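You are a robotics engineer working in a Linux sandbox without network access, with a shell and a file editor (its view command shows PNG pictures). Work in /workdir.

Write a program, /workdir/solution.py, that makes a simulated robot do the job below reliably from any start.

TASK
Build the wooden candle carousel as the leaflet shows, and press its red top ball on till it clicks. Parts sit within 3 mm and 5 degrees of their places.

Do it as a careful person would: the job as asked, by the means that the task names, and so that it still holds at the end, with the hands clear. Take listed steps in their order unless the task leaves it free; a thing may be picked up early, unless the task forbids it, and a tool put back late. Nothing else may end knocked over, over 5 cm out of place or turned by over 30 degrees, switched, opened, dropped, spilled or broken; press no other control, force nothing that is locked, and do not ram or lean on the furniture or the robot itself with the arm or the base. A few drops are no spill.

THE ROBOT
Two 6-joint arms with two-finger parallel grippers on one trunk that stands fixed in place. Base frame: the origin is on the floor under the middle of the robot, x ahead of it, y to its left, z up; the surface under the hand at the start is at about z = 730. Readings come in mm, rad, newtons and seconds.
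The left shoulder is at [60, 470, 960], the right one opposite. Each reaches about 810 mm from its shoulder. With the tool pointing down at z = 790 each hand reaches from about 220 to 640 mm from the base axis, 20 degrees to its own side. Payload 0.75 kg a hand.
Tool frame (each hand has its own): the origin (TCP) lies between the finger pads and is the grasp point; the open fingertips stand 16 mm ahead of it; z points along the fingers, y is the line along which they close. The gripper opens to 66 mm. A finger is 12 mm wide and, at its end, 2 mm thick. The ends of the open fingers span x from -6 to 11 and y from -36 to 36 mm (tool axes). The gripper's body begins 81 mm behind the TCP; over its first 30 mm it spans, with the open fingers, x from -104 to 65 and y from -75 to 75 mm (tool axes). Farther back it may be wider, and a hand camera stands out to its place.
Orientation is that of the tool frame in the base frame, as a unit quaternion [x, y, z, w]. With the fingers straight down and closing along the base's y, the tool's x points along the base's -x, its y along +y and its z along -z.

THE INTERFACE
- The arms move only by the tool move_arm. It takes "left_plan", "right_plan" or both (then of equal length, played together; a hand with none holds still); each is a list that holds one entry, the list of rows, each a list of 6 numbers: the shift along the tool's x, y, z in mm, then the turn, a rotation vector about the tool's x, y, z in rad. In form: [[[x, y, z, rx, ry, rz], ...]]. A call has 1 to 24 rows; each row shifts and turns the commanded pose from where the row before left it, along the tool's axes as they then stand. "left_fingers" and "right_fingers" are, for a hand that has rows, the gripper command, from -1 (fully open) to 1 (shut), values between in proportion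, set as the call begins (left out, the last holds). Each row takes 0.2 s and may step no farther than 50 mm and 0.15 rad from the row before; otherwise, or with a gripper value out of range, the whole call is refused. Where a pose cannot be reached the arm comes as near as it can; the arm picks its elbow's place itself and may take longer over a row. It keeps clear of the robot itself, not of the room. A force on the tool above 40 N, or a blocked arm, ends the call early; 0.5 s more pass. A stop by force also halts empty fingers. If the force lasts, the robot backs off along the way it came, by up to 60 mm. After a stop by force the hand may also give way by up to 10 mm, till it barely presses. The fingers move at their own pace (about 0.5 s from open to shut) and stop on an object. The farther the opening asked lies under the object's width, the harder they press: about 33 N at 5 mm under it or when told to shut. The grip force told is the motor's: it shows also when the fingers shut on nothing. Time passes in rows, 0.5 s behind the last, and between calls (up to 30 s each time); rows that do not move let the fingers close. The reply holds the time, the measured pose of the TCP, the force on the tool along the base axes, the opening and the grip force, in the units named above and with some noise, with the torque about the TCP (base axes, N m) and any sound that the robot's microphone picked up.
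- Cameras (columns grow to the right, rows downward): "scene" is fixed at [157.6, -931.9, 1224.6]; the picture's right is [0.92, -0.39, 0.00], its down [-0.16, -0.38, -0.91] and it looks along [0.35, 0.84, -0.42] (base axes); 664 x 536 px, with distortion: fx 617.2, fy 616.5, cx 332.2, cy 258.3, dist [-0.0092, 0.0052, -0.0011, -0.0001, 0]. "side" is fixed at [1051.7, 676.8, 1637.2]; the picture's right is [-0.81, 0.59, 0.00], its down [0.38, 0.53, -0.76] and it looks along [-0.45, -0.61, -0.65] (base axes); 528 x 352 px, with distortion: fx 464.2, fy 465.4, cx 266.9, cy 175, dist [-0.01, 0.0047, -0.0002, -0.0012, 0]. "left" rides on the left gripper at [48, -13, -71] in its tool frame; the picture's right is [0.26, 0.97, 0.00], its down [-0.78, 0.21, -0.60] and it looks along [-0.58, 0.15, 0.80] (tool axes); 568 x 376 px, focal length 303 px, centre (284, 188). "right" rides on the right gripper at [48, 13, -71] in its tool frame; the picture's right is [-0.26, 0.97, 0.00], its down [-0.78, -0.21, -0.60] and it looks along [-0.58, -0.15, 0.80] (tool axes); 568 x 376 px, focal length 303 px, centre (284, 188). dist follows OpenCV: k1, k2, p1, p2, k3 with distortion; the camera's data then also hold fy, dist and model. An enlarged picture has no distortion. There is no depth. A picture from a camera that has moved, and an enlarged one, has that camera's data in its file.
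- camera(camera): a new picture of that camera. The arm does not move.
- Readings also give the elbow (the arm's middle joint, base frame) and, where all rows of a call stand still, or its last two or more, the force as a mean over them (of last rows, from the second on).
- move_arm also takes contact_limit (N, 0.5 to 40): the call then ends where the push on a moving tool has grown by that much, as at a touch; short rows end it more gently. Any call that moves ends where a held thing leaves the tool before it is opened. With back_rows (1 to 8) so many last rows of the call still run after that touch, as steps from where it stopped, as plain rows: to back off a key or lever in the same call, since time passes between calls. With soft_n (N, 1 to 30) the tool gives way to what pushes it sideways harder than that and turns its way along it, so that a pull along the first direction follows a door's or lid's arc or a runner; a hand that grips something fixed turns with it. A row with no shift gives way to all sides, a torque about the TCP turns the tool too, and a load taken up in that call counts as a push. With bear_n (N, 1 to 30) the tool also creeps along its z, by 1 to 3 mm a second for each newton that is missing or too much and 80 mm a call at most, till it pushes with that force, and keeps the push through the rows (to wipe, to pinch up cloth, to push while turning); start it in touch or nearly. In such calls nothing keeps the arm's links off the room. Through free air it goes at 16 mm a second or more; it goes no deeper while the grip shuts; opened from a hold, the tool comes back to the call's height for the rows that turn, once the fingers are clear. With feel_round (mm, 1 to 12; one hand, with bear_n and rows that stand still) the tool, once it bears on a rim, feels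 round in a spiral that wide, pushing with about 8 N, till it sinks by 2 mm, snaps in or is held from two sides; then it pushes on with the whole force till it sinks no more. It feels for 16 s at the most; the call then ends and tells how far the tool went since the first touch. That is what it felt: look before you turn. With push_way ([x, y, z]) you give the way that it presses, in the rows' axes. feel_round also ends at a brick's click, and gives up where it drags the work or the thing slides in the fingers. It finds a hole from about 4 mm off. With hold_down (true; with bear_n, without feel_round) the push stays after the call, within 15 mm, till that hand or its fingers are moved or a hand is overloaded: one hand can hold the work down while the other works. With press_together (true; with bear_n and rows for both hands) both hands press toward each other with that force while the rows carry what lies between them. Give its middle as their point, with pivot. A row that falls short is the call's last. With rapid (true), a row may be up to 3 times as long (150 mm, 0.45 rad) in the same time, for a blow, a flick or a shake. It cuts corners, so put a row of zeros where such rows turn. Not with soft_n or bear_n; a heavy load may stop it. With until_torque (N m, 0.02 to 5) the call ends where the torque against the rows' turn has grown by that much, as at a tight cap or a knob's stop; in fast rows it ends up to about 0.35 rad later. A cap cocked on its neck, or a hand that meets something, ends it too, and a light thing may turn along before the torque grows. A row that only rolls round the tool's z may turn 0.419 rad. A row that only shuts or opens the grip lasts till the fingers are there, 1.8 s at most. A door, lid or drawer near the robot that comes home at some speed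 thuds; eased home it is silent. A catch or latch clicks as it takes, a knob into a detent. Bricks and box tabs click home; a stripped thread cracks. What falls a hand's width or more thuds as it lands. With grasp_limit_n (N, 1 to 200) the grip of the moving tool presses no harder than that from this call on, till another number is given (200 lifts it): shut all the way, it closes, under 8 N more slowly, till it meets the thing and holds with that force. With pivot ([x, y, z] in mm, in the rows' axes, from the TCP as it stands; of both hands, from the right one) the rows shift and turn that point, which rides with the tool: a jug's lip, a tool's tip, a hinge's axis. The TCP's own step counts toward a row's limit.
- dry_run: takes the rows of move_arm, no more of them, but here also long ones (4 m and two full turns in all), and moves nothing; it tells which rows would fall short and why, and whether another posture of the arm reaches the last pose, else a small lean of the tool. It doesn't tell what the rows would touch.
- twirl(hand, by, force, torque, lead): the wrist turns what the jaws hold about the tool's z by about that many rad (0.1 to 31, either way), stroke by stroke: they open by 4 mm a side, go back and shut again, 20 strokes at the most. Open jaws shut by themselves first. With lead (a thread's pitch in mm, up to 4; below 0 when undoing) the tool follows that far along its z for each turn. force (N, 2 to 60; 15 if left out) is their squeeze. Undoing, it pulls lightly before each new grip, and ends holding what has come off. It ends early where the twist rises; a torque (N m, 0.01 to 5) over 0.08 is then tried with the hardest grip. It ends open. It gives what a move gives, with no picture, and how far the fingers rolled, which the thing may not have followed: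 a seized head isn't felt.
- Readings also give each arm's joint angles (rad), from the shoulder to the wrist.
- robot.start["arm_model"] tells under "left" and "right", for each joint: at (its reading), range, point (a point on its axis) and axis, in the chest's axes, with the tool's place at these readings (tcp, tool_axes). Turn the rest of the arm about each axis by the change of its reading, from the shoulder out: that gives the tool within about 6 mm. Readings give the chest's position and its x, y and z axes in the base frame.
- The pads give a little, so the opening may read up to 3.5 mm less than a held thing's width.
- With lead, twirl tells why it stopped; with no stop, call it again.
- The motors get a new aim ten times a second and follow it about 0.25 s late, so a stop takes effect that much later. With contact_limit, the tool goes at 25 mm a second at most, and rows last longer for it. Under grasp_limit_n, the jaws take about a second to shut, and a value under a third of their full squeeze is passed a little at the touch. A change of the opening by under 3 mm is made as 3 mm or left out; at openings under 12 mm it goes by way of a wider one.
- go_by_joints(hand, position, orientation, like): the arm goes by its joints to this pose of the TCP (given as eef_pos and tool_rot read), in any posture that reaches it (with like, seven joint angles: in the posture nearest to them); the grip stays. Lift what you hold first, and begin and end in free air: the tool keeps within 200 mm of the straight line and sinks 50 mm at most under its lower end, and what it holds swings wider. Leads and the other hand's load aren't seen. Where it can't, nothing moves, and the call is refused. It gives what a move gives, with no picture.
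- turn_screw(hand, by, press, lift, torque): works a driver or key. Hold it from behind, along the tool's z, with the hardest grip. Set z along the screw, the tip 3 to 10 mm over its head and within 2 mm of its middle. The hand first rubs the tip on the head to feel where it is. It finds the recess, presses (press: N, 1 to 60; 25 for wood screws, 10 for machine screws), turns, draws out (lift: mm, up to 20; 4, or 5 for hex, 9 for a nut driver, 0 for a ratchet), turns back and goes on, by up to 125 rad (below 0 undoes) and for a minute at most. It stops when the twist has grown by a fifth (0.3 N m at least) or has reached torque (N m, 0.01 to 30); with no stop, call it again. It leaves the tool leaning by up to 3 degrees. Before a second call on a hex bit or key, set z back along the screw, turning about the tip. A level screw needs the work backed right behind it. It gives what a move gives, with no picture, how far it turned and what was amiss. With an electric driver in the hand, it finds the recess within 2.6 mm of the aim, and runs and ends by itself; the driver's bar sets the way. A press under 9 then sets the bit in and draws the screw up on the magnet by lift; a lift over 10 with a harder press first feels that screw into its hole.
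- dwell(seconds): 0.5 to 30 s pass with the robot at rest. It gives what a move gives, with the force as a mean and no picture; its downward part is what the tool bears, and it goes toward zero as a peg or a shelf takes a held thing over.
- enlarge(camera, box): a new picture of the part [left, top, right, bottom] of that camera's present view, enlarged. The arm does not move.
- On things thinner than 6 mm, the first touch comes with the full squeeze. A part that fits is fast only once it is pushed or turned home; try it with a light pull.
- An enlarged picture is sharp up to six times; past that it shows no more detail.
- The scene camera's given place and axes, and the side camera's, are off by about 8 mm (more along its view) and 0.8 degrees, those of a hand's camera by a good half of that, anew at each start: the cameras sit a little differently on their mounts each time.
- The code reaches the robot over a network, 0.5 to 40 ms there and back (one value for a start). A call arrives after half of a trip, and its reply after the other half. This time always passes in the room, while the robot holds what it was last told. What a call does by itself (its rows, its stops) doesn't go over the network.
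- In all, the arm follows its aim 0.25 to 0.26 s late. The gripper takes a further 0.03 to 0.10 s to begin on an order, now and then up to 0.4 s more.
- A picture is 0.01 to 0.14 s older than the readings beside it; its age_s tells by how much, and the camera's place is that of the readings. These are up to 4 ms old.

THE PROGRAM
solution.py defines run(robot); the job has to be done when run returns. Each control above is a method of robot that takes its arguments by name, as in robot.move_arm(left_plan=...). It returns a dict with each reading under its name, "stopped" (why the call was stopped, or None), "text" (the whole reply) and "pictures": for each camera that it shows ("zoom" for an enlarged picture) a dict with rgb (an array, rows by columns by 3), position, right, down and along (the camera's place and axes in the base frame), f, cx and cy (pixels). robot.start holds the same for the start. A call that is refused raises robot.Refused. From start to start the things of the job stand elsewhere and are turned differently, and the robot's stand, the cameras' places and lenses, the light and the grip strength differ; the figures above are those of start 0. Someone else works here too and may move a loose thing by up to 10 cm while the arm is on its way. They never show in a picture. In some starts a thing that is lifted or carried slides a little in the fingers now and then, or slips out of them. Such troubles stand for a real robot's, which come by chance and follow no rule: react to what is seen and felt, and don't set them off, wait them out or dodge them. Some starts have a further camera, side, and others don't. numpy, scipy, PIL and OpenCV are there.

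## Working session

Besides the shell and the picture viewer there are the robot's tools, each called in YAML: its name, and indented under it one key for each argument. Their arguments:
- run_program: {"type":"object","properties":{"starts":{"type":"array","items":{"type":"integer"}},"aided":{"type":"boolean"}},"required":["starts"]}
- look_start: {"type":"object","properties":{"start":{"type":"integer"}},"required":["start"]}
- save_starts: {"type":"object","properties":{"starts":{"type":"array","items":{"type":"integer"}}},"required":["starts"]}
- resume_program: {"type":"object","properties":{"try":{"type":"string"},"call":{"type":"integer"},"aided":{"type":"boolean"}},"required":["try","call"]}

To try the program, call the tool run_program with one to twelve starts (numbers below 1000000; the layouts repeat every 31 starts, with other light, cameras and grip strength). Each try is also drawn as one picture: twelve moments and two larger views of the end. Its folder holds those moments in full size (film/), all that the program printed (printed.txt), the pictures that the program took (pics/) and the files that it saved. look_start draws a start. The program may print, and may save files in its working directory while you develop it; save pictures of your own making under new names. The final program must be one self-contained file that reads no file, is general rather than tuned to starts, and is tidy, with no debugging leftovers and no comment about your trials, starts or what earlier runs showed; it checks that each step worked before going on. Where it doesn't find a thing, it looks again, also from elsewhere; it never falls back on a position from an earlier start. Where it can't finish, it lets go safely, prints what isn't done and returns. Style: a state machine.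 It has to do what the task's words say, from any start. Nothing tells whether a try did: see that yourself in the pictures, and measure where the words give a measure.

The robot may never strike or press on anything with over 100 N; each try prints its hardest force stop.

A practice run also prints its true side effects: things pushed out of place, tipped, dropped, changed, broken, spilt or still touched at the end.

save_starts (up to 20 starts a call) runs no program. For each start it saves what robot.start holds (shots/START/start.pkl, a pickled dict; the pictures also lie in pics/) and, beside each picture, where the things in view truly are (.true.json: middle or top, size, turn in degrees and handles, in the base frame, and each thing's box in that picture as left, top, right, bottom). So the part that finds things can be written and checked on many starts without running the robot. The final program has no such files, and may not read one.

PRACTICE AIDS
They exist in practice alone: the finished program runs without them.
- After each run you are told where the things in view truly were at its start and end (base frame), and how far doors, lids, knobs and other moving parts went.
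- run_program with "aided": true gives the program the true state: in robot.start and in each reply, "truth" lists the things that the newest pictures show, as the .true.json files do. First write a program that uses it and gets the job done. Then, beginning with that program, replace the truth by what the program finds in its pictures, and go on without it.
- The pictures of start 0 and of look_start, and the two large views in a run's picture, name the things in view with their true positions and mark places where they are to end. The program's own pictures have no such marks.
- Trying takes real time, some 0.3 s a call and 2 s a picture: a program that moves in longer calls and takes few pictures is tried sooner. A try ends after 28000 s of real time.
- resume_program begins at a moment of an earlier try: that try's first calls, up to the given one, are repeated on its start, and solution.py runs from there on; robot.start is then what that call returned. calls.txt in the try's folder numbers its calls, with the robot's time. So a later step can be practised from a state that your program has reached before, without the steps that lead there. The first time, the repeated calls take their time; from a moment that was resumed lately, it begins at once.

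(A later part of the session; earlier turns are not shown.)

```bash
cd /workdir && cat dev/d_vision.py
```

```text
# ---------------------------------------------------------------- vision

GONE, FOUND, SURE = 0.35, 0.5, 0.68      # shares of a thing's edges that the pictures bear out
RING = np.array([polar(1.02, a) for a in np.arange(14) * np.pi / 7])


class Body:
    """Something with a pose in the room: a part, a piece of furniture or a camera."""

    def __init__(self, name, shape, T):
        self.name, self.shape, self.T = name, shape, np.array(T)
        self.spread = None                             # covariance of the pose after the latest fit
        self.place = None                              # where a part is built in

    @property
    def p(self):
        return self.T[:3, 3]

    @property
    def up(self):
        return self.T[:3, 2]

    @property
    def middle(self):
        return self.p if self.shape is None else apply(self.T, self.shape.middle)


class Prior:
    """How far a body, and what rides on it, may lie from where it is now: spreads in mm and rad, about a point."""

    def __init__(self, body, shift, tilt, about=None, axes=np.eye(3), riders=()):
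        self.body, self.T, self.group = body, body.T.copy(), [body, *riders]
        self.about = np.array(body.middle if about is None else about)
        self.root = np.kron(np.eye(2), axes) * np.r_[shift * np.ones(3), tilt * np.ones(3)]

    def put(self, T):
        change = T @ inv(self.body.T)
        for body in self.group:
            body.T = tidy(change @ body.T)


def rises(v, low, high):
    return np.clip((v - low) / (high - low), 0, 1)


def suits(rgb, paint):
    """How well each colour suits a paint, from 0 to 1."""
    r, g, b = np.moveaxis(rgb, -1, 0) + 2.0
    top, gr, bg = np.maximum(np.maximum(r, g), b), g / r, b / g
    if paint == WOOD:
        return rises(top, 45, 75) * rises(gr, 0.55, 0.66) * rises(gr, 1.1, 1.02) * np.maximum(rises(bg, 0.95, 0.87), rises(g, 225, 245))
    if paint == PALE:
        return rises(r, 150, 190) * rises(b / r, 0.47, 0.55) * rises(b / r, 0.8, 0.72)
    if paint == BRASS:
        return rises(top, 25, 45) * rises(bg, 0.9, 0.75) * rises(gr, 0.35, 0.5)
    if paint == WHITE:
        return rises(top, 70, 110) * rises(b / r, 0.6, 0.72)
    if paint == BLACK:
        return rises(top, 105, 70) * rises(b / r, 0.5, 0.65) * rises(gr, 1.4, 1.25)
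    if paint == GREEN:
        return rises(gr, 1.1, 1.35) * rises(bg, 0.95, 0.82)
    if paint == RED:
        glare = rises(gr, 0.74, 0.66) * rises(bg, 0.88, 0.95)
        return np.maximum(rises(gr, 0.58, 0.47) * rises(bg, 0.62, 0.78), glare) * rises(r, 35, 55)
    return np.ones_like(top)


class View:
    """One picture, the camera (a Body: x right, y down, z ahead) that took it, and the spheres in its way."""

    def __init__(self, picture, camera, spheres=np.zeros((0, 4))):
        self.camera, self.f = camera, picture["f"]
        self.centre = np.array([picture["cx"], picture["cy"]]) - 0.5
        self.rgb = cv2.GaussianBlur(np.asarray(picture["rgb"], np.float32), (0, 0), 0.9)
        self.size = np.array(self.rgb.shape[1::-1])
        self._edge_distance, self._paint = None, {}
        self.screen = np.full(self.rgb.shape[:2], np.inf, np.float32)
        rays = spheres[:, :3] - camera.p
        far = np.linalg.norm(rays, axis=1)
        opening = np.arcsin(np.minimum((spheres[:, 3] + 1.2) / far, 1))
        for k in np.argsort(-far):
            if opening[k] < 1 and angle_between(rays[k], camera.up) + opening[k] < 1.5:
                rim = camera.p + apply(pose(R=swing(Z, rays[k])), RING * np.tan(opening[k]) + Z) * far[k]
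                cv2.fillConvexPoly(self.screen, self.project(rim)[0].round().astype(np.int32), float(rays[k] @ camera.up))

    def project(self, points):
        local = (points - self.camera.p) @ self.camera.T[:3, :3]
        depth = np.maximum(local[..., 2], 1.0)
        return self.centre + self.f * local[..., :2] / depth[..., None], depth

    def rays(self, uv):
        uv = (np.asarray(uv, float) - self.centre) / self.f
        return np.concatenate([uv, np.ones(uv.shape[:-1] + (1,))], -1) @ self.camera.T[:3, :3].T

    def on_level(self, uv, z):
        rays = self.rays(uv)
        return self.camera.p + rays * ((z - self.camera.p[2]) / rays[..., 2:])

    def covers(self, body):
        """Whether some of the body may lie in the picture."""
        uv, depth = self.project(body.middle)
        radius = body.shape.radius
        return depth < 2 * radius or np.all(abs(uv - self.size / 2) < self.size / 2 + 1.5 * self.f * radius / depth)

    def cell(self, uv, depth):
        """Row and column of each pixel, and whether a point at that depth can be seen there."""
        col, row = np.moveaxis(np.clip(uv + 0.5, 0, self.size - 1).astype(int), -1, 0)
        return row, col, np.all((uv > 2) & (uv < self.size - 3), -1) & (self.screen[row, col] > depth)

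    def paint(self, paint):
        if paint not in self._paint:
            self._paint[paint] = suits(self.rgb, paint)
        return self._paint[paint]

    def edge_distance(self):
        """For 8 directions, each pixel's distance from the nearest edge that faces that way."""
        if self._edge_distance is None:
            image = cv2.GaussianBlur(self.rgb, (0, 0), 1.0)
            gx, gy = cv2.Sobel(image, cv2.CV_32F, 1, 0), cv2.Sobel(image, cv2.CV_32F, 0, 1)
            best = np.argmax(gx * gx + gy * gy, 2)[..., None]
            gx, gy = np.take_along_axis(gx, best, 2)[..., 0], np.take_along_axis(gy, best, 2)[..., 0]
            edges = cv2.Canny(gx.astype(np.int16), gy.astype(np.int16), 11, 22, L2gradient=True) > 0
            way = np.arctan2(gy, gx)
            self._edge_distance = np.array([
                cv2.distanceTransform((~(edges & (abs(wrap(way - k * np.pi / 8, np.pi)) < 0.33))).astype(np.uint8), cv2.DIST_L2, 3)
                for k in range(8)])
        return self._edge_distance


class Contour:
    """The edges of a body that a view should show, sampled about evenly."""

    def __init__(self, view, body, others=(), count=300):
        self.view, self.body = view, body
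        eye = apply(inv(body.T), view.camera.p)
        local, tangent, length, paint, faint = body.shape.showing(eye)
        points = apply(body.T, local)
        uv, depth = view.project(points)
        run = (view.project(points + 0.01 * tangent @ body.T[:3, :3].T)[0] - uv) * 100
        length = length * np.linalg.norm(run, axis=1)
        keep = np.flatnonzero(view.cell(uv, depth)[2] & (depth > 20))
        spacing = max(4.0, length[keep].sum() / count / 1.5)
        keep = keep[np.diff(np.r_[0, np.floor(np.cumsum(length[keep]) / spacing)]) > 0]
        keep = keep[~body.shape.hides(eye, local[keep], -0.12)]
        for other in others:
            if other is not body and len(keep):
                back = inv(other.T)
                keep = keep[~other.shape.hides(apply(back, view.camera.p), apply(back, points[keep]), 0.6)]
        self.local, self.depth, self.paint, self.faint = local[keep], depth[keep], paint[keep], faint[keep]
        self.normal = unit(run[keep]) @ [[0, 1], [-1, 0]]
        if GREEN in self.paint:                        # a tier hardly shows against the tier behind it
            beyond = view.camera.p + view.rays(uv[keep] + self.normal * view.f / self.depth[:, None]) * (self.depth[:, None] + 60)
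            self.faint |= body.shape.hides(eye, apply(inv(body.T), beyond))
        self.span = np.maximum(length[keep], spacing)

    def __len__(self):
        return len(self.local)

    def scan(self, reach):
        """Looks along each normal for edges: the few best offsets from the present place, and their merits."""
        view = self.view
        self.origin = view.project(apply(self.body.T, self.local))[0]
        offsets = np.arange(-reach - 4, reach + 5)
        line = self.origin[:, None] + offsets[:, None] * self.normal[:, None]
        side = (self.normal @ [[0, 1], [-1, 0]])[:, None]
        strips = [cv2.remap(view.rgb, (line + k * side).astype(np.float32), None, cv2.INTER_LINEAR,
                            borderMode=cv2.BORDER_REPLICATE) for k in (-1.5, 0, 1.5)]
        strip = sum(strips) / 3
        across = np.linalg.norm(strip[:, 2:] - strip[:, :-2], axis=2) / 2
        lengthwise = np.linalg.norm(strips[2] - strips[0], axis=2)[:, 1:-1] / 3
        before, here, after = across[:, 2:-4], across[:, 3:-3], across[:, 4:-2]
        row, col, seen = view.cell(line, self.depth[:, None])
        fits = np.empty(row.shape)
        for paint in np.unique(self.paint):
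            fits[self.paint == paint] = suits(strip[self.paint == paint], paint)
        fits = np.maximum(fits[:, :-8], fits[:, 2:-6])
        merit = ((here > before) & (here >= after) & (here > 1.2)) * here / (here + 4.0)
        merit *= np.clip(1.6 - 2 * lengthwise[:, 3:-3] / (here + 0.5), 0, 1) * (0.1 + 0.9 * fits) * seen[:, 4:-4]
        offset = offsets[4:-4] + 0.5 * (before - after) / np.minimum(before - 2 * here + after, -1e-6)
        best = np.argsort(-merit, 1)[:, :4]
        self.merit = np.take_along_axis(merit, best, 1)
        self.offset = np.where(self.merit > 0, np.take_along_axis(offset, best, 1), 0)

    def match(self, spread):
        """For each sample its world point, the miss (px) of the likeliest edge, and that match's weight."""
        points = apply(self.body.T, self.local)
        moved = np.einsum("ij,ij->i", self.view.project(points)[0] - self.origin, self.normal)
        miss = self.offset - moved[:, None]
        weight = self.merit / (1 + (miss / spread) ** 2) ** 2
        pick = np.arange(len(self)), np.argmax(self.merit / (1 + (miss / spread) ** 2), 1)
        return points, miss[pick], weight[pick]

    def slopes(self, points, about):
        """How each sample moves along its normal as the body is nudged about a point."""
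        R, view = self.view.camera.T[:3, :3], self.view
        local = (points - view.camera.p) @ R
        lean = -np.einsum("ij,ij->i", self.normal, local[:, :2]) / local[:, 2]
        g = (np.c_[self.normal, lean] * (view.f / local[:, 2:])) @ R.T
        return np.c_[g, np.cross(points - about, g)]

    def agreement(self, within=1.6):
        """Length (px) of the clear edges that are found where they should be, and of all of them."""
        self.scan(4)
        found = ((abs(self.offset) < within) & (self.merit > 0.25)).any(1)
        span = self.span * np.where(self.faint, 0.3, 1)
        return np.array([span[found].sum(), span.sum()])

    def rate(self, poses, spread):
        """How well the picture suits the body at each of many poses near its present one, from 0 to 1."""
        view = self.view
        uv = view.project(apply(poses, self.local))[0]
        way = np.round(np.arctan2(self.normal[:, 1], self.normal[:, 0]) * 8 / np.pi).astype(int) % 8
        row, col, seen = view.cell(uv, self.depth)
        near = 1 / (1 + (view.edge_distance()[way, row, col] / spread) ** 2)
        row, col, _ = view.cell(uv - 3 * self.normal, 0)
        for paint in np.unique(self.paint):
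            own = self.paint == paint
            near[:, own] *= 0.2 + 0.8 * view.paint(paint)[row[:, own], col[:, own]]
        score = np.where(seen, near, 0.2)
        weight = np.where(self.faint, 0.4, 1)
        return score @ weight / weight.sum()


def contours(views, bodies, others, count=300):
    found = [Contour(view, body, others, count) for view in views for body in bodies if view.covers(body)]
    return [c for c in found if len(c) >= 6]


def refine(views, bodies, priors, others=(), reaches=(10, 5, 3)):
    """Moves the bodies and cameras that have priors until the edges of `bodies` match the pictures."""
    slot = {body: slice(6 * k, 6 * k + 6) for k, prior in enumerate(priors) for body in prior.group}
    info = np.eye(6 * len(priors))
    for reach in reaches:
        seen = contours(views, bodies, others)
        for contour in seen:
            contour.scan(reach)
        for spread in np.geomspace(reach * 0.7, max(reach * 0.25, 0.7), 4):
            info, pull = np.zeros_like(info), np.zeros(len(info))
            for prior in priors:
                k, stiff = slot[prior.body], np.linalg.inv(prior.root @ prior.root.T)
                info[k, k] += stiff
                pull[k] -= stiff @ step_between(prior.T, prior.body.T, prior.about)
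            pivots = {body: apply(p.body.T @ inv(p.T), p.about) for p in priors for body in p.group}
            for contour in seen:
                points, miss, weight = contour.match(spread)
                weight = weight * np.where(contour.faint, 0.4, 1) / (4.0 * (1 + spread / 2))
                J = np.zeros((len(miss), len(info)))
                for body, sign in ((contour.body, 1), (contour.view.camera, -1)):
                    if body in slot:
                        J[:, slot[body]] += sign * contour.slopes(points, pivots[body])
                info += J.T @ (J * weight[:, None])
                pull += J.T @ (weight * miss)
            step = np.linalg.solve(info, pull)
            for prior in priors:
                prior.put(nudged(prior.body.T, step[slot[prior.body]], pivots[prior.body]))
    spreads = np.linalg.inv(info)
    for prior in priors:
        prior.body.spread = spreads[slot[prior.body], slot[prior.body]]


def agreement(views, bodies, others=()):
    """The share of the bodies' edges that the pictures bear out, and their length in px."""
    found, length = sum((c.agreement() for c in contours(views, bodies, others)), np.zeros(2))
    return found / max(length, 1.0), length


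def hunt(views, bodies, prior, others=(), draws=1200):
    """Moves one body or camera to the best place within its prior, by drawing ever closer guesses."""
    rng = np.random.default_rng(0)
    prior.put(prior.T)
    seen = contours(views, bodies, others, 110)
    if not seen:
        return 0.0
    sway = max(np.sqrt(np.mean(np.sum((c.slopes(apply(c.body.T, c.local), prior.about) @ prior.root) ** 2, 1))) for c in seen)
    steps, width = rng.normal(size=(draws, 6)), 1.0
    while True:
        change = nudged(np.eye(4), steps @ prior.root.T, prior.about)
        if prior.body.shape is None:
            change = inv(change)
        spread = max(sway * width / 5, 2.0)
        score = sum(len(c) * c.rate(change @ c.body.T, spread) for c in seen) / sum(map(len, seen))
        order = np.argsort(0.003 * np.sum(steps ** 2, 1) - score)
        if sway * width < 5:
            prior.put(nudged(prior.T, prior.root @ steps[order[0]], prior.about))
            return score[order[0]]
        width *= 0.45
        kept = steps[order[:16]]
        steps = np.vstack([kept, np.repeat(kept, draws // 40, 0) + width * rng.normal(size=(16 * (draws // 40), 6))])


def locate(view, marks, prior, others, widely):
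    """Fits a camera to the things that it should see. It searches, and ever wider, as long as they do not bear the fit out."""
    fits, usual = [], prior.root
    for scale in (0, 1, 4) if widely else (0, 1):
        prior.root = usual * max(scale, 1)
        if scale:
            hunt([view], marks, prior, others, 800 * scale)
        refine([view], marks, [prior], others, (8, 4))
        share, length = agreement([view], marks, others)
        surprise = np.linalg.norm(np.linalg.solve(usual, step_between(prior.T, prior.body.T, prior.about)))
        fits.append(((share - GONE - 0.015 * surprise) * length - 25 * surprise, prior.body.T, usual * max(surprise / 3, 1)))
        note("    locate", view.camera.name, scale, share, length, surprise) if scale or share < 0.72 else 0  #dev
        if share > 0.72:
            break
    _, prior.body.T, prior.root = max(fits, key=first)
```

```bash
cd /workdir && cat dev/e_arm.py dev/i_plan.py
```

```text
# ---------------------------------------------------------------- the arms

SHOULDERS = {"left": np.array([60.0, 470, 960]), "right": np.array([60.0, -470, 960])}
TIP, PAD_X, OPEN = 16.0, 3.5, 66.0      # fingertips ahead of the TCP, their middle beside it, widest opening


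def finger_section(depth):
    """A finger's extent at a depth behind its tip: along x, and outward from the tip's inner face."""
    return (np.interp(depth, [0, 66, 89], [-1.4, -28.5, -20]), np.interp(depth, [0, 48, 66, 89], [8.4, 18, 27.5, 20]),
            0.11 * depth, np.interp(depth, [0, 46, 76], [1.6, 23, 27.5]))


def finger_shape(side):
    """The front of a finger as its own camera sees it."""
    sections = [(depth, finger_section(depth)) for depth in (0, 40)]
    shape = Shape().solid([(x, side * y, 14.5 - depth) for depth, s in sections for x in s[:2] for y in s[2:]], BLACK)
    shape.edges = shape.edges[shape.edges[:, 2] > -24]
    shape.edges[:, 13] = OUTLINE
    return shape.done()


def hand_spheres():
    """Spheres (x, y, z, radius) that fill the shut hand, and the way each one moves as the fingers open."""
    rows = []
    for depth in (1, 3.5, 6.5, 10, 14.5, 20, 27, 36, 48, 62, 78):
        x0, x1, y0, y1 = finger_section(depth)
        r = (y1 - y0) / 2
        for x in np.linspace(x0 + 0.8 * r, x1 - 0.8 * r, 4 if depth < 7 or depth > 50 else 3):
            rows += [(x, side * (y0 + r), TIP - depth, r, side) for side in (-1, 1)]
    rows += [(x, y, -87, 16, 0) for x in (-8, 8) for y in np.linspace(-63, 63, 7)]
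    rows += [(x, side * y, z, r, 0) for side in (-1, 1) for x, y, z, r in
             [(-26, 18, -100, 16), (22, 16, -96, 14), (52, 16, -86, 13), (-80, 8, -120, 21), (-97, 8, -110, 20)]]
    rows += [(-10, 0, -120, 30, 0), (-52, 0, -122, 20, 0), (0, 0, -160, 40, 0), (0, 0, -200, 40, 0)]
    return np.array(rows)


HAND_SPHERES = hand_spheres()
FOREARM_STOPS, UPPER_ARM_STOPS = np.linspace(0, 0.85, 7)[:, None], np.linspace(0, 0.8, 5)[:, None]
RADII = np.r_[HAND_SPHERES[:, 3], [36] * len(FOREARM_STOPS), [48] * len(UPPER_ARM_STOPS)]
STIFFNESS = np.array([100, 240, 280, 60, 190, 30])                # of the joints, in N m a rad
PLAY_OF_JOINTS = np.array([3.1, 12.3, 5.3, 3.4, 4.4, 4.5]) / 1000   # half of each one's dead band, unloaded
JITTER = np.repeat([0.8, 0.0025], 3)                              # of the pose at which the motors aim
JOINT_SETS = np.column_stack(grid(*[[0, 1]] * 6))[1:]
LOCAL_SPREAD = np.array([0.9, 0.9, 0.9, 0.003, 0.003, 0.003])    # what the calibration leaves unexplained


def hand_points(width):
    return HAND_SPHERES[:, :3] + np.outer(HAND_SPHERES[:, 4], Y) * width / 2


def picture_pose(picture):
    R = Rotation.from_matrix(np.c_[picture["right"], picture["down"], picture["along"]]).as_matrix()
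    return pose(picture["position"], R)


class Setback(Exception):
    """A step did not go as planned."""


class Blocked(Setback):
    """There is no way to a posture."""


class Stopped(Setback):
    """A move ended early."""

    def __init__(self, why, arm=None):
        super().__init__(why)
        self.arm = arm


class Arm:
    """One arm: where its hand truly is, and moves that allow for the friction in its joints."""

    # Calibration: joint offsets, the shift and turn of the arm's root, and those of the hand on the wrist.
    SPREAD = np.r_[[0.02, 0.015, 0.015, 0.06, 0.03, 0.035], [15, 15, 4], [0.008] * 3, [1.0] * 3, [0.008] * 3]
    # Servo: the shift and turn of the true command from the one reckoned, and each joint's play and bias.
    SERVO_SPREAD = np.r_[[3] * 3, [0.006] * 3, [0.001, 0.003, 0.002, 0.001, 0.001, 0.001], [0.0005, 0.003, 0.002, 0.002, 0.002, 0.001]]

    def __init__(self, robot, hand, sounds):
        self.robot, self.hand, self.shoulder, self.sounds = robot, hand, SHOULDERS[hand], sounds
        self.errors, self.doubt = np.zeros(18), np.diag(self.SPREAD ** 2)
        self.outlooks = []                             # postures from which it has looked over the table
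        self.touch_up = np.eye(4)                      # what the latest pictures added to the calibration
        self.read(robot.start)
        self.way = np.zeros(6)                         # which way each joint is being driven
        self.play, self.bias, self.servo_doubt = PLAY_OF_JOINTS.copy(), np.zeros(6), np.diag(self.SERVO_SPREAD ** 2)
        self.command = self.q + 0.8 * self.lead(self.q, 0)
        self.mount = inv(forward(self.shoulder, self.q)) @ picture_pose(robot.start["pictures"][hand])
        self.hold = None                               # how it holds a part
        self.trail = np.array([self.q])                # the postures of its latest move

    @property
    def held(self):
        return self.hold and self.hold.part

    @property
    def grip(self):
        """The held part's pose in the tool's frame."""
        return inv(self.hold.T)

    def read(self, reply):
        """Takes the joint angles from a reply, sharpened by the finer reading of the tool's pose."""
        q = np.delete(reply[self.hand + "_joint angles"], 2) * MIRROR[self.hand]
        T = pose(reply[self.hand + "_eef_pos"], Rotation.from_quat(reply[self.hand + "_tool_rot"]).as_matrix())
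        weight = 1 / np.repeat([0.08, 0.0007], 3)
        A = np.vstack([jacobian(self.shoulder, q) * weight[:, None], np.eye(6) / 0.0006])
        miss = step_between(forward(self.shoulder, q), T, T[:3, 3]) * weight
        self.q = q + np.linalg.lstsq(A, np.r_[miss, np.zeros(6)], rcond=None)[0]
        self.width = reply[self.hand + "_width"]
        self.sounds += re.findall(r"\b(click|snap|pop)\b", " ".join(re.findall(r"heard:.*", reply["text"])))

    # ---- where the hand is

    def model(self, q, errors):
        flange = nudged(forward(self.shoulder, q + errors[..., :6]), errors[..., 6:12], self.shoulder)
        return flange @ pose(errors[..., 12:15], turn(errors[..., 15:]))

    def slopes(self, q, about):
        """How the tool's pose, taken about a point, changes with each calibration value."""
        varied = self.model(q, self.errors + 1e-5 * np.eye(18))
        return step_between(self.model(q, self.errors), varied, about).T / 1e-5

    @property
    def tool(self):
        return self.touch_up @ self.model(self.q, self.errors)

    def solve(self, T):
        """The joint readings at which the tool has these poses."""
        wrist = pose(self.errors[12:15], turn(self.errors[15:]))
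        root = self.touch_up @ nudged(np.eye(4), self.errors[6:12], self.shoulder)
        return inverse(self.shoulder, inv(root) @ T @ inv(wrist)) - self.errors[:6]

    def strain(self, q):
        """How awkward postures are: 0 when easy, about 1 for each joint near its limit, infinite beyond."""
        wrist_out = UPPER_ARM * np.sin(q[..., 1:2] + UPPER_BEND) + FOREARM * np.sin(q[..., 1:2] + q[..., 2:3])
        room = np.concatenate([np.minimum(q - Q_MIN, Q_MAX - q) / [0.3, 0.2, 0.65, 0.5, 0.4, 0.5], wrist_out / 100 - 1.1], -1)
        with np.errstate(invalid="ignore"):
            cost = np.maximum(1 - room, 0) ** 2 @ [2, 2, 6, 2, 2, 2, 2] + 0.03 * q[..., 3] ** 2 + 0.01 * q[..., 5] ** 2
            return np.where(np.all(room > 0.08, -1), cost, np.inf)

    def points(self, q, width):
        """The centres of the spheres that fill the arm, in one posture or many."""
        _, joints, _ = chain(self.shoulder, q + self.errors[:6])
        root, elbow, wrist = (joints[..., k:k + 1, :] + self.errors[6:9] for k in (0, 2, 3))
        hand = apply(self.touch_up @ self.model(q, self.errors), hand_points(width))
        return np.concatenate([hand, elbow + FOREARM_STOPS * (wrist - elbow), root + UPPER_ARM_STOPS * (elbow - root)], -2)

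    def spheres(self):
        return np.c_[self.points(self.q, self.width), RADII]

    def camera(self):
        """The prior on the pose of the hand's camera."""
        body, about = Body(self.hand, None, self.tool @ self.mount), self.tool[:3, 3]
        J = self.slopes(self.q, about)
        prior = Prior(body, 0, 0, about)
        prior.root = np.linalg.cholesky(J @ self.doubt @ J.T + np.diag(LOCAL_SPREAD ** 2))
        return prior

    def sighted(self, prior):
        """Takes the camera's fitted pose as true for the moves that follow, and betters the calibration by it."""
        camera, before = prior.body, self.errors
        J = self.slopes(self.q, prior.about)
        miss = step_between(self.model(self.q, self.errors) @ self.mount, camera.T, prior.about)
        surprise = miss @ np.linalg.solve(J @ self.doubt @ J.T + np.diag(LOCAL_SPREAD ** 2), miss)
        sighting(self, camera, miss, surprise)  #dev
        self.doubt = self.doubt * np.clip(surprise / 25, 1, 4)
        expected = J @ self.doubt @ J.T + np.diag(LOCAL_SPREAD ** 2)
        gain = self.doubt @ J.T @ np.linalg.inv(expected)
        for _ in range(3):
            miss = step_between(self.model(self.q, self.errors) @ self.mount, camera.T, prior.about)
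            self.errors = before + gain @ (miss + J @ (self.errors - before))
        self.doubt = self.doubt - gain @ (expected - camera.spread) @ gain.T + np.diag((0.015 * self.SPREAD) ** 2)
        self.touch_up = camera.T @ inv(self.model(self.q, self.errors) @ self.mount)

    # ---- moves

    def lead(self, q, way):
        """How far the command must lie from each joint to drive it this way, or with 0 to leave it at rest."""
        T, points, axes = chain(self.shoulder, q)
        weights = [(7.8, (points[1] + points[2]) / 2, 2), (6.9, (points[2] + points[3]) / 2, 3), (2.9, points[3], 4),
                   (7.4, apply(T, [-15, 0, -115]), 6)]
        load = sum(w * np.cross(axes, points - p)[:, 2] * (np.arange(6) < n) for w, p, n in weights) / 1000
        return way * (self.play + abs(load) * [0, 0.001, 0.0007, 0, 0, 0]) - load * [0, 0.0031, 0.0013, 0.011, 0.0035, 0] + self.bias

    def learn(self, driven):
        """Betters the servo's values by where the driven joints have come to."""
        J = jacobian(self.shoulder, self.command)
        to_joints = np.linalg.inv(J)
        about_shoulder = np.eye(6)
        about_shoulder[:3, 3:] = np.cross(np.eye(3), forward(self.shoulder, self.command)[:3, 3] - self.shoulder).T
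        H = np.c_[to_joints @ about_shoulder, -np.diag(self.way), -np.eye(6)]
        noise = (to_joints * JITTER ** 2) @ to_joints.T + 1e-6 * np.eye(6)
        miss = (self.q + self.lead(self.q, self.way) - self.command)[driven]
        expected = (H @ self.servo_doubt @ H.T + noise)[np.ix_(driven, driven)]
        if miss @ np.linalg.solve(expected, miss) < 60:
            gain = self.servo_doubt @ H[driven].T @ np.linalg.inv(expected)
            change = gain @ miss
            self.command, self.play, self.bias = self.command + H[:, :6] @ change[:6], self.play + change[6:12], self.bias + change[12:]
            self.servo_doubt = self.servo_doubt - gain @ expected @ gain.T
        self.servo_doubt += np.diag((0.05 * self.SERVO_SPREAD) ** 2)

    def send(self, commands, **options):
        """Takes the command through these joint angles, one row each."""
        for k in range(0, len(commands), 24):
            batch = commands[k:k + 24]
            poses = forward(self.shoulder, np.vstack([self.command, batch]))
            steps = inv(poses[:-1]) @ poses[1:]
            rows = np.c_[steps[:, :3, 3], rotvec(steps[:, :3, :3])]
            reply = self.robot.move_arm(**{self.hand + "_plan": [rows.tolist()]}, **options)
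            self.read(reply)
            said(self, reply)  #dev
            self.command = batch[-1].copy()
            if reply["stopped"] or "out of reach" in reply["text"]:
                self.command, self.servo_doubt = self.q.copy(), np.diag((2 * self.SERVO_SPREAD) ** 2)
                raise Stopped(f"the {self.hand} arm stopped: {reply['stopped'] or 'out of reach'}", self)

    def follow(self, path, pace=44.0, free=True, **options):
        """Moves the joints from where they are through the given readings, at most `pace` mm a row."""
        path = np.vstack([self.q, path])
        poses = forward(self.shoulder, path)
        between = step_between(poses[:-1], poses[1:], poses[:-1, :3, 3])
        effort = np.max([np.linalg.norm(between[:, :3], axis=1) / pace, np.linalg.norm(between[:, 3:], axis=1) / 0.11,
                         abs(np.diff(path, axis=0)).max(1) / 0.14], 0)
        along = np.r_[0, np.cumsum(effort + 1e-9)]
        stops = np.linspace(0, along[-1], int(along[-1]) + 2)
        path = np.column_stack([np.interp(stops, along, joint) for joint in path.T])
        steps = np.diff(path, axis=0)
        ways = np.sign(steps) * (abs(steps) > 0.0004 / len(steps))
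        leads = np.array([self.lead(q, way) for q, way in zip(path[1:], ways)])
        slack = leads[0] - (self.command - self.q)
        commands = np.vstack([self.command + 0.8 * slack, path[1:] + leads])[int(len(steps) == 1):]
        self.trail, self.way = path, ways[-1]
        self.send(self.within_rows(commands), **options)
        logged(self, path, 1, free)  #dev
        driven = self.way * (path[-1] - path[max(len(path) - 4, 0)]) > 0.0025
        if free and driven.any():
            self.learn(driven)

    def retreat(self):
        """Goes back a little along a move that ended early."""
        reached = np.argmin(np.linalg.norm(self.trail - self.q, axis=1))
        self.follow(self.trail[[max(reached - 1, 0), max(reached - 2, 0)]], 12.0, False)

    def within_rows(self, commands):
        """The same commands, with any step that is too long for a row split up."""
        commands = np.vstack([self.command, commands])
        poses = forward(self.shoulder, commands)
        steps = step_between(poses[:-1], poses[1:], poses[:-1, :3, 3])
        counts = np.maximum(np.linalg.norm(steps[:, :3], axis=1) / 49, np.linalg.norm(steps[:, 3:], axis=1) / 0.147)
        return np.vstack([np.linspace(a, b, int(n) + 2)[1:] for a, b, n in zip(commands, commands[1:], counts)])

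    def line(self, start, goal):
        """Joint readings along the straight way between two poses of the tool."""
        step = step_between(start, goal, start[:3, 3])
        count = int(np.linalg.norm(step * [1, 1, 1, 100, 100, 100]) / 6) + 2
        return self.solve(nudged(start, np.linspace(0, 1, count)[1:, None] * step, start[:3, 3]))

    def glide(self, goal, pace=12.0, **options):
        """Moves the tool straight to a pose nearby."""
        path = self.line(self.tool, goal)
        if not np.all((path > Q_MIN - 0.04) & (path < Q_MAX + 0.04)) or abs(np.diff(np.vstack([self.q, path]), axis=0)).max() > 0.5:
            raise Setback(f"the {self.hand} arm cannot reach there")
        self.follow(path, pace, **options)

    def edge(self, goal, point, free=True):
        """One short move toward a pose, true at a point that rides with the tool.

        Only those joints are driven that do more good than their jitter does harm; friction holds the rest."""
        here, weight = apply(self.tool @ inv(goal), point), np.array([1, 1, 0.6, 45, 45, 45])
        J = self.slopes(self.q, here)[:, :6] * weight[:, None] * JOINT_SETS[:, None]
< truncated lines 274-355 >
...T, hand_points(self.width[i] + extra) - back * Z)
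                if (skin.query(points)[0] - HAND_SPHERES[:, 3]).min() < 0.3:
                    self.cost[i] = np.inf
            local = apply(inv(T), shape.skin)          # what stands out beside the gripped faces must not come between the fingers
            wider = local[abs(local[:, 1]) > self.width[i] / 2 + 0.35]
            if (cdist(wider, hand_points(self.width[i])) - HAND_SPHERES[:, 3]).min(initial=np.inf) < 1.2:
                self.cost[i] = np.inf
        keep = np.isfinite(self.cost)
        self.T, self.width, self.pad, self.cost = self.T[keep], self.width[keep], self.pad[keep], self.cost[keep]


TILTS = np.arange(-105, 106, 15)
GRASPS = {
    "turntable": Grasps("turntable", [(0, 135, 10, 0), (0, 90, 10, 0.2)], TILTS, [8]),
    "tree": Grasps("tree", [(0, 23.5, 20.2, 0), (0, 34.5, 18, 1.0)], TILTS, [6]),
    "post": Grasps("post", [(0, 126, 14.1, 0), (0, 72, 14.3, 0.3)], TILTS, [8, 4]),
    "frame": Grasps("frame", [(27, 5, 15.8, 0), (37, 5, 15.8, 0.4)], TILTS, [5]),
    "candle": Grasps("candle", [(0, 50, 13.9, 0), (0, 57, 13.9, 0.2), (0, 32, 13.9, 0.5)], np.arange(-90, 91, 7.5), [8, 4], 72),
    "hub": Grasps("hub", [(0, 10, 54, 0)], np.arange(-180, 180, 15), [6, 3]),
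    "vane": Grasps("vane", [(25, 4.7, 12.2, 0), (20, 4.7, 12.2, 0), (14, 4.7, 12.2, 0), (5, 4.7, 12.2, 0.7), (3, 6.2, 12.2, 4)],
                   np.r_[np.arange(-180, 180, 15), 37.5, -37.5], [4.7, 1]),
    "ball": Grasps("ball", [(0, 21.4, 21.8, 0), (0, 6, 14.1, 2)], np.arange(-135, 136, 15), [6, 3]),
}


def crowding(gap):
    """The cost of working with so little room (mm)."""
    with np.errstate(divide="ignore"):
        return np.where(gap > 1.2, 4 / gap + 14 / gap ** 2, np.inf)


def work_cost(space, tools, widths, rise, play=PLAY):
    """The cost of working at each pose of the tool, from which it also backs off and rises."""
    arm, shape = space.arm, tools.shape[:-2]
    tools, widths = tools.reshape(-1, 4, 4), np.broadcast_to(widths, shape).ravel()
    ways = [tools @ pose(-back * Z) for back in (0, 15, STAND_OFF)] + [shifted(tools, share * rise * Z) for share in (0.4, 1)]
    q = arm.solve(np.array(ways))
    cost = arm.strain(q).max(0)
    cost[~(abs(q - q[0]).max((0, 2)) < 0.8)] = np.inf
    gap = np.full(len(cost), np.inf)
    for width in np.unique(widths):
        for postures, slack in zip(q, (0, 0.5, 3, 0, 1)):
            some = np.isfinite(cost) & (widths == width) & (gap > 1.2)
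            if some.any():
                gap[some] = np.minimum(gap[some], space.clearance(postures[some], min(width + play, OPEN)) - slack)
    return (cost + crowding(gap)).reshape(shape)


def hemmed_in(space, tools):
    """Whether a hand that has backed off from each of these poses can get away neither upward nor backward."""
    off = tools @ pose(-STAND_OFF * Z)
    q = space.arm.solve(np.array([[shifted(off, far * Z), off @ pose(-far * Z)] for far in (35, 70)]))
    return space.clearance(np.nan_to_num(q), 30).min(0).max(0) < 10


def best_stroke(room, rotor, angle):
    """How to turn a rotor by as much of an angle as one stroke can: the angle, and the hold on it or on what it bears."""
    handles = room.built("vane") or [rotor] if rotor.name == "hub" else room.built("ball") * room.clicked + [rotor]
    shares = np.linspace(0, 1, int(abs(angle) / (22 * DEG)) + 2)[1:]
    best = (np.inf, 0, None)
    for arm in room.arms:
        fixed = Space(room, arm, [rotor, *room.riders(rotor)], False)
        for part in handles:
            grasps = GRASPS[part.name]
            tools = part.T @ grasps.turns @ grasps.T[:, None]
            costs = work_cost(Space(room, arm, [part], False), tools, grasps.width[:, None], 0) + grasps.cost[:, None]
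            i, k = np.unravel_index(np.argsort(costs, None)[:min(150, np.isfinite(costs).sum())], costs.shape)
            cost, before = costs[i, k], arm.solve(tools[i, k])
            for share in shares if len(i) else ():
                turned = nudged(tools[i, k], np.r_[0, 0, 0, angle * share * Z], rotor.p)
                q = arm.solve(turned)
                cost = np.where(abs(q - before).max(1) < 0.9, np.maximum(cost, work_cost(fixed, turned, grasps.width[i], 0)), np.inf)
                before, n = q, np.argmin(cost)
                best = min(best, (cost[n] + 8 * (1 - share), angle * share, Hold(arm, part, i[n], k[n])), key=first)
    return best[1:]


PARTED, SADDLE = 7.0, np.array([-16.6, 0, 4.7])     # fingers so far apart ride on a ball whose middle lies there


def best_press(room, ball):
    """The hand, and its pose, in which the lower edges of the parted fingers ride on the ball."""
    tilt, azimuth = grid(np.array([62, 68, 74]) * DEG, np.arange(36) * 10 * DEG)
    middle, best = apply(ball.T, 21.4 * Z), (np.inf, None, None)
    tools = pose(middle, axis_turn(2, azimuth) @ axis_turn(1, np.pi + tilt)) @ pose(-SADDLE)
    for arm in room.arms:
        costs = work_cost(Space(room, arm, [ball], False), tools, PARTED, 25, 0) + 3 * abs(tilt - 68 * DEG)
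        for k in np.flatnonzero(np.isfinite(costs)):
            q = arm.solve(tools[k])
            lean = arm.lean(q, -31 * Z, middle)
            best = min(best, (costs[k] + arm.strain(q + lean) + 15 * np.linalg.norm(lean), arm, tools[k]), key=first)
    note("press plan", best[0])  #dev
    if best[1] is None:
        raise Setback("no way to press the ball")
    return best[1:]


def best_lay(room, hold):
    """The pose of the tool at which a held part lies best on a free spot of a tray."""
    part, space = hold.part, Space(room, hold.arm, mind_other_arm=False)
    spots = np.vstack([apply(room.furniture[tray].T, np.column_stack(grid(np.arange(-100, 81, 30), np.arange(-90, 61, 30), [0])))
                       for tray in TRAYS])
    poses = np.vstack([np.vstack(lying(room, part.name, spot)) for spot in spots])
    gap, turns = space.cloud.query(apply(poses, part.shape.skin[::12]))[0].min(1), GRASPS[part.name].turns
    tools = (shifted(poses[gap > 6], 1.5 * Z)[:, None] @ turns @ hold.T).reshape(-1, 4, 4)
    awkward = np.repeat((30 / gap + 2 * (1 - poses[:, 2, 2]))[gap > 6], len(turns))
    some = np.argsort(hold.arm.strain(hold.arm.solve(tools)) + awkward)[:3000]
    cost = work_cost(space, tools[some], hold.width, LIFT) + awkward[some]
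    if not np.isfinite(cost).any():
        raise Setback(f"no room to lay the {part.name} down")
    return tools[some[np.argmin(cost)]]


class Hold:
    """One hand's grasp on a part."""

    def __init__(self, arm, part, i, k, skew=np.eye(4), play=PLAY):
        grasps = GRASPS[part.name]
        self.arm, self.part, self.index = arm, part, i
        self.T, self.width, self.pad = skew @ grasps.turns[k] @ grasps.T[i], grasps.width[i], grasps.pad[i]
        self.opened = min(self.width + play, OPEN)

    @property
    def tool(self):
        return self.part.T @ self.T


class Planner:
    """Chooses hands, grasps and places for one kind of part, as the room stands."""

    def __init__(self, room, kind, may_turn=False):
        self.room, self.kind, self.grasps = room, kind, GRASPS[kind]
        self.places = [place for place in room.open_places() if place.kind == kind]
        self.spaces = {arm: Space(room, arm, [a.held for a in room.arms], False) for arm in room.arms}
        self.offers = {}
        host, angles = room.built(self.places[0].host)[0], np.zeros(1)
        if may_turn and kind in ("tree", "vane"):
            angles = np.arange(-180, 180, ROTORS[host.name] / DEG / 2).round() * DEG
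        costs = {arm: [] for arm in room.arms}
        for angle in angles:
            room.spin(host, angle)
            extra = angle and TURNING_COST * (0.7 + abs(angle) / 3 + abs(wrap(angle / ROTORS[host.name], 1)))
            for arm in room.arms:
                costs[arm].append(self.seat_costs(arm, self.grasps.T, self.grasps.width).min(2) + extra)
            room.spin(host, -angle)
        which = list(range(len(self.places)))
        if host is room.base:                          # the hardest place goes first, while its neighbours are still out of the way
            which = [np.argmax(np.min(list(costs.values()), (0, 1, 2)))]
        self.places, costs = [self.places[k] for k in which], {arm: np.array(costs[arm])[..., which].min(2) for arm in room.arms}
        # For each hand and grasp: the cost of building the part in, and the rotor's turn that this needs.
        self.final = {arm: np.min(costs[arm], 0) + self.grasps.cost for arm in room.arms}
        self.angle = {arm: np.take(angles, np.argmin(costs[arm], 0)) for arm in room.arms}

    def seat_costs(self, arm, grasps, widths):
        """For each grasp, place and turn, the cost of building the part in."""
        seats = np.array([self.room.seat(place) for place in self.places])
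        space = Space(self.room, arm, [a.held for a in self.room.arms], False)
        tools = seats[:, None] @ self.grasps.turns @ grasps[:, None, None]
        return work_cost(space, tools, widths[:, None, None], self.places[0].depth + HOVER)

    def best_seat(self, arm):
        """For the part in this hand: the cost, the place, and the part's turn in it."""
        costs = self.seat_costs(arm, inv(arm.grip)[None], np.array([arm.hold.width]))[0]
        j, k = np.unravel_index(np.argmin(costs), costs.shape)
        return costs[j, k], self.places[j], self.grasps.turns[k]

    def picks(self, arm, part, spurned):
        """For each grasp, the cost of taking a part by it, and the hold. Where room is short, the fingers
        open less, and come at a vane from one side as far as its rack allows."""
        grasps, space, best = self.grasps, Space(self.room, arm, [part], False), {}
        most = 2 if self.room.racked(part) else 30 * (self.kind == "vane")
        for extra, play, lean in sorted(MAKESHIFTS):
            if abs(lean) > most or sum(cost < 3 + extra for cost, _ in best.values()) >= 12:
                continue
            skew = nudged(np.eye(4), np.r_[0, 0, 0, lean * DEG * X], 4.7 * Z)
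            tools = part.T @ skew @ grasps.turns @ grasps.T[:, None]
            costs = extra + work_cost(Space(self.room, arm, [], False) if lean else space, tools, grasps.width[:, None], LIFT, play)
            for tool in spurned:
                costs += 3 * (abs(tools - tool) * [1, 1, 1, 0.04] < 0.3).all((-1, -2))
            some = np.flatnonzero(np.isfinite(costs).any(1))
            turns = costs[some].argmin(1)
            for i, k, cost in zip(some, turns, costs[some, turns] + 4 * hemmed_in(space, tools[some, turns])):
                if cost < best.get(i, (np.inf,))[0]:
                    best[i] = cost, Hold(arm, part, i, k, skew, play)
        return best.values()

    def best_pick(self, parts, spurned=()):
        """The cheapest way to get one of the parts to a place: its cost, the first hold, and the rotor's turn."""
        best, starts, detour = (np.inf, None, 0), {}, DETOUR_COST + np.min(list(self.final.values()))
        for part in parts:
            for arm in self.room.arms:
                for cost, hold in self.picks(arm, part, spurned):
                    i = hold.index
                    best = min(best, (cost + self.final[arm][i], hold, self.angle[arm][i]), (cost + detour, hold, 0), key=first)
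                    starts[arm, i] = min(starts.get((arm, i), (np.inf,)), (cost + self.grasps.cost[i], hold), key=first)
        cost, hold, _, onward = self.best_handover(starts.values(), best[0])
        return best if hold is None else (cost, hold, self.angle[onward.arm][onward.index])

    def best_handover(self, starts, limit):
        """The cheapest way under a limit from one of the holds, each with its cost, by way of the other hand.

        Returns the cost, the first hold, the posture in which it offers the part, and the second hold."""
        best, tries = (limit, None, None, None), 0
        pairs = [(cost + HANDOVER_COST + final, hold, j) for cost, hold in starts
                 for j, final in enumerate(self.final[self.room.other(hold.arm)]) if final < np.inf]
        for cost, hold, j in sorted(pairs, key=first):
            if cost + 2.5 > best[0] or tries > (10 if best[1] else 80):
                break
            poses = inv(hold.T) @ self.grasps.turns @ self.grasps.T[j]
            gaps = self.hand_gaps(hold.width + 6, poses, min(self.grasps.width[j] + PLAY, OPEN))
            ks = [k for k in np.argsort(-gaps)[:8] if gaps[k] > 1.2]
            if ks and cost + 1 + crowding(gaps.max()) < best[0]:
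                tries += 1
                extra, q, n = self.meeting(hold, poses[ks], crowding(gaps[ks]))
                best = min(best, (cost + extra, hold, q, Hold(self.room.other(hold.arm), hold.part, j, ks[n])), key=first)
        return best

    @staticmethod
    def hand_gaps(width, poses, other_width):
        """The least gap between a hand and another at each pose in its frame, also as either one backs off."""
        gaps, own = np.full(len(poses), np.inf), hand_points(width)
        for own_back, back in ((0, 0), (0, 15), (0, STAND_OFF), (15, 0), (STAND_OFF, 0)):
            for k in np.flatnonzero(gaps > 1.2):
                apart = cdist(apply(poses[k], hand_points(other_width) - back * Z), own - own_back * Z)
                gaps[k] = min(gaps[k], (apart - HAND_SPHERES[:, 3] - HAND_SPHERES[:, 3:4]).min() - (own_back + back) / 12)
        return gaps

    def meeting(self, hold, takes, extra):
        """The cost of the best posture in which to offer a part, that posture, and which of the taker's poses suits it."""
        giver, taker = hold.arm, self.room.other(hold.arm)
        if giver not in self.offers:
            spots = self.room.base.p + np.column_stack(grid([-140, -70], [-130, 0, 130], [110, 180, 290]))
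            offers = (pose(spots[:, None], ORIENTATIONS) @ pose(-TIP * Z)).reshape(-1, 4, 4)
            cost = work_cost(self.spaces[giver], offers, 20, 0) + (offers[:, 2, 3] - TABLE) / 250
            self.offers[giver] = offers[cost < 3.5], cost[cost < 3.5]
        offers, cost = self.offers[giver]
        tools = offers[:, None] @ takes
        cost = cost[:, None] + extra
        guess = cost + taker.strain(taker.solve(tools))
        m, n = np.unravel_index(np.argsort(guess, None)[:min(80, np.isfinite(guess).sum())], guess.shape)
        if not len(m):
            return np.inf, None, 0
        q, limbs = giver.solve(offers[m]), slice(len(HAND_SPHERES) - 14, None)
        apart = np.linalg.norm(giver.points(q, 30)[:, limbs, None] - taker.points(taker.solve(tools[m, n]), 30)[:, None, limbs], axis=-1)
        gap = np.minimum((apart - RADII[limbs, None] - RADII[limbs]).min((1, 2)),
                         self.spaces[giver].clearance(q, 30, apply(inv(hold.T), hold.part.shape.skin[::6])))
        total = cost[m, n] + work_cost(self.spaces[taker], tools[m, n], 20, 0) + crowding((gap - 8) / 2)
        k = np.argmin(total)
        return total[k], q[k], n[k]
```

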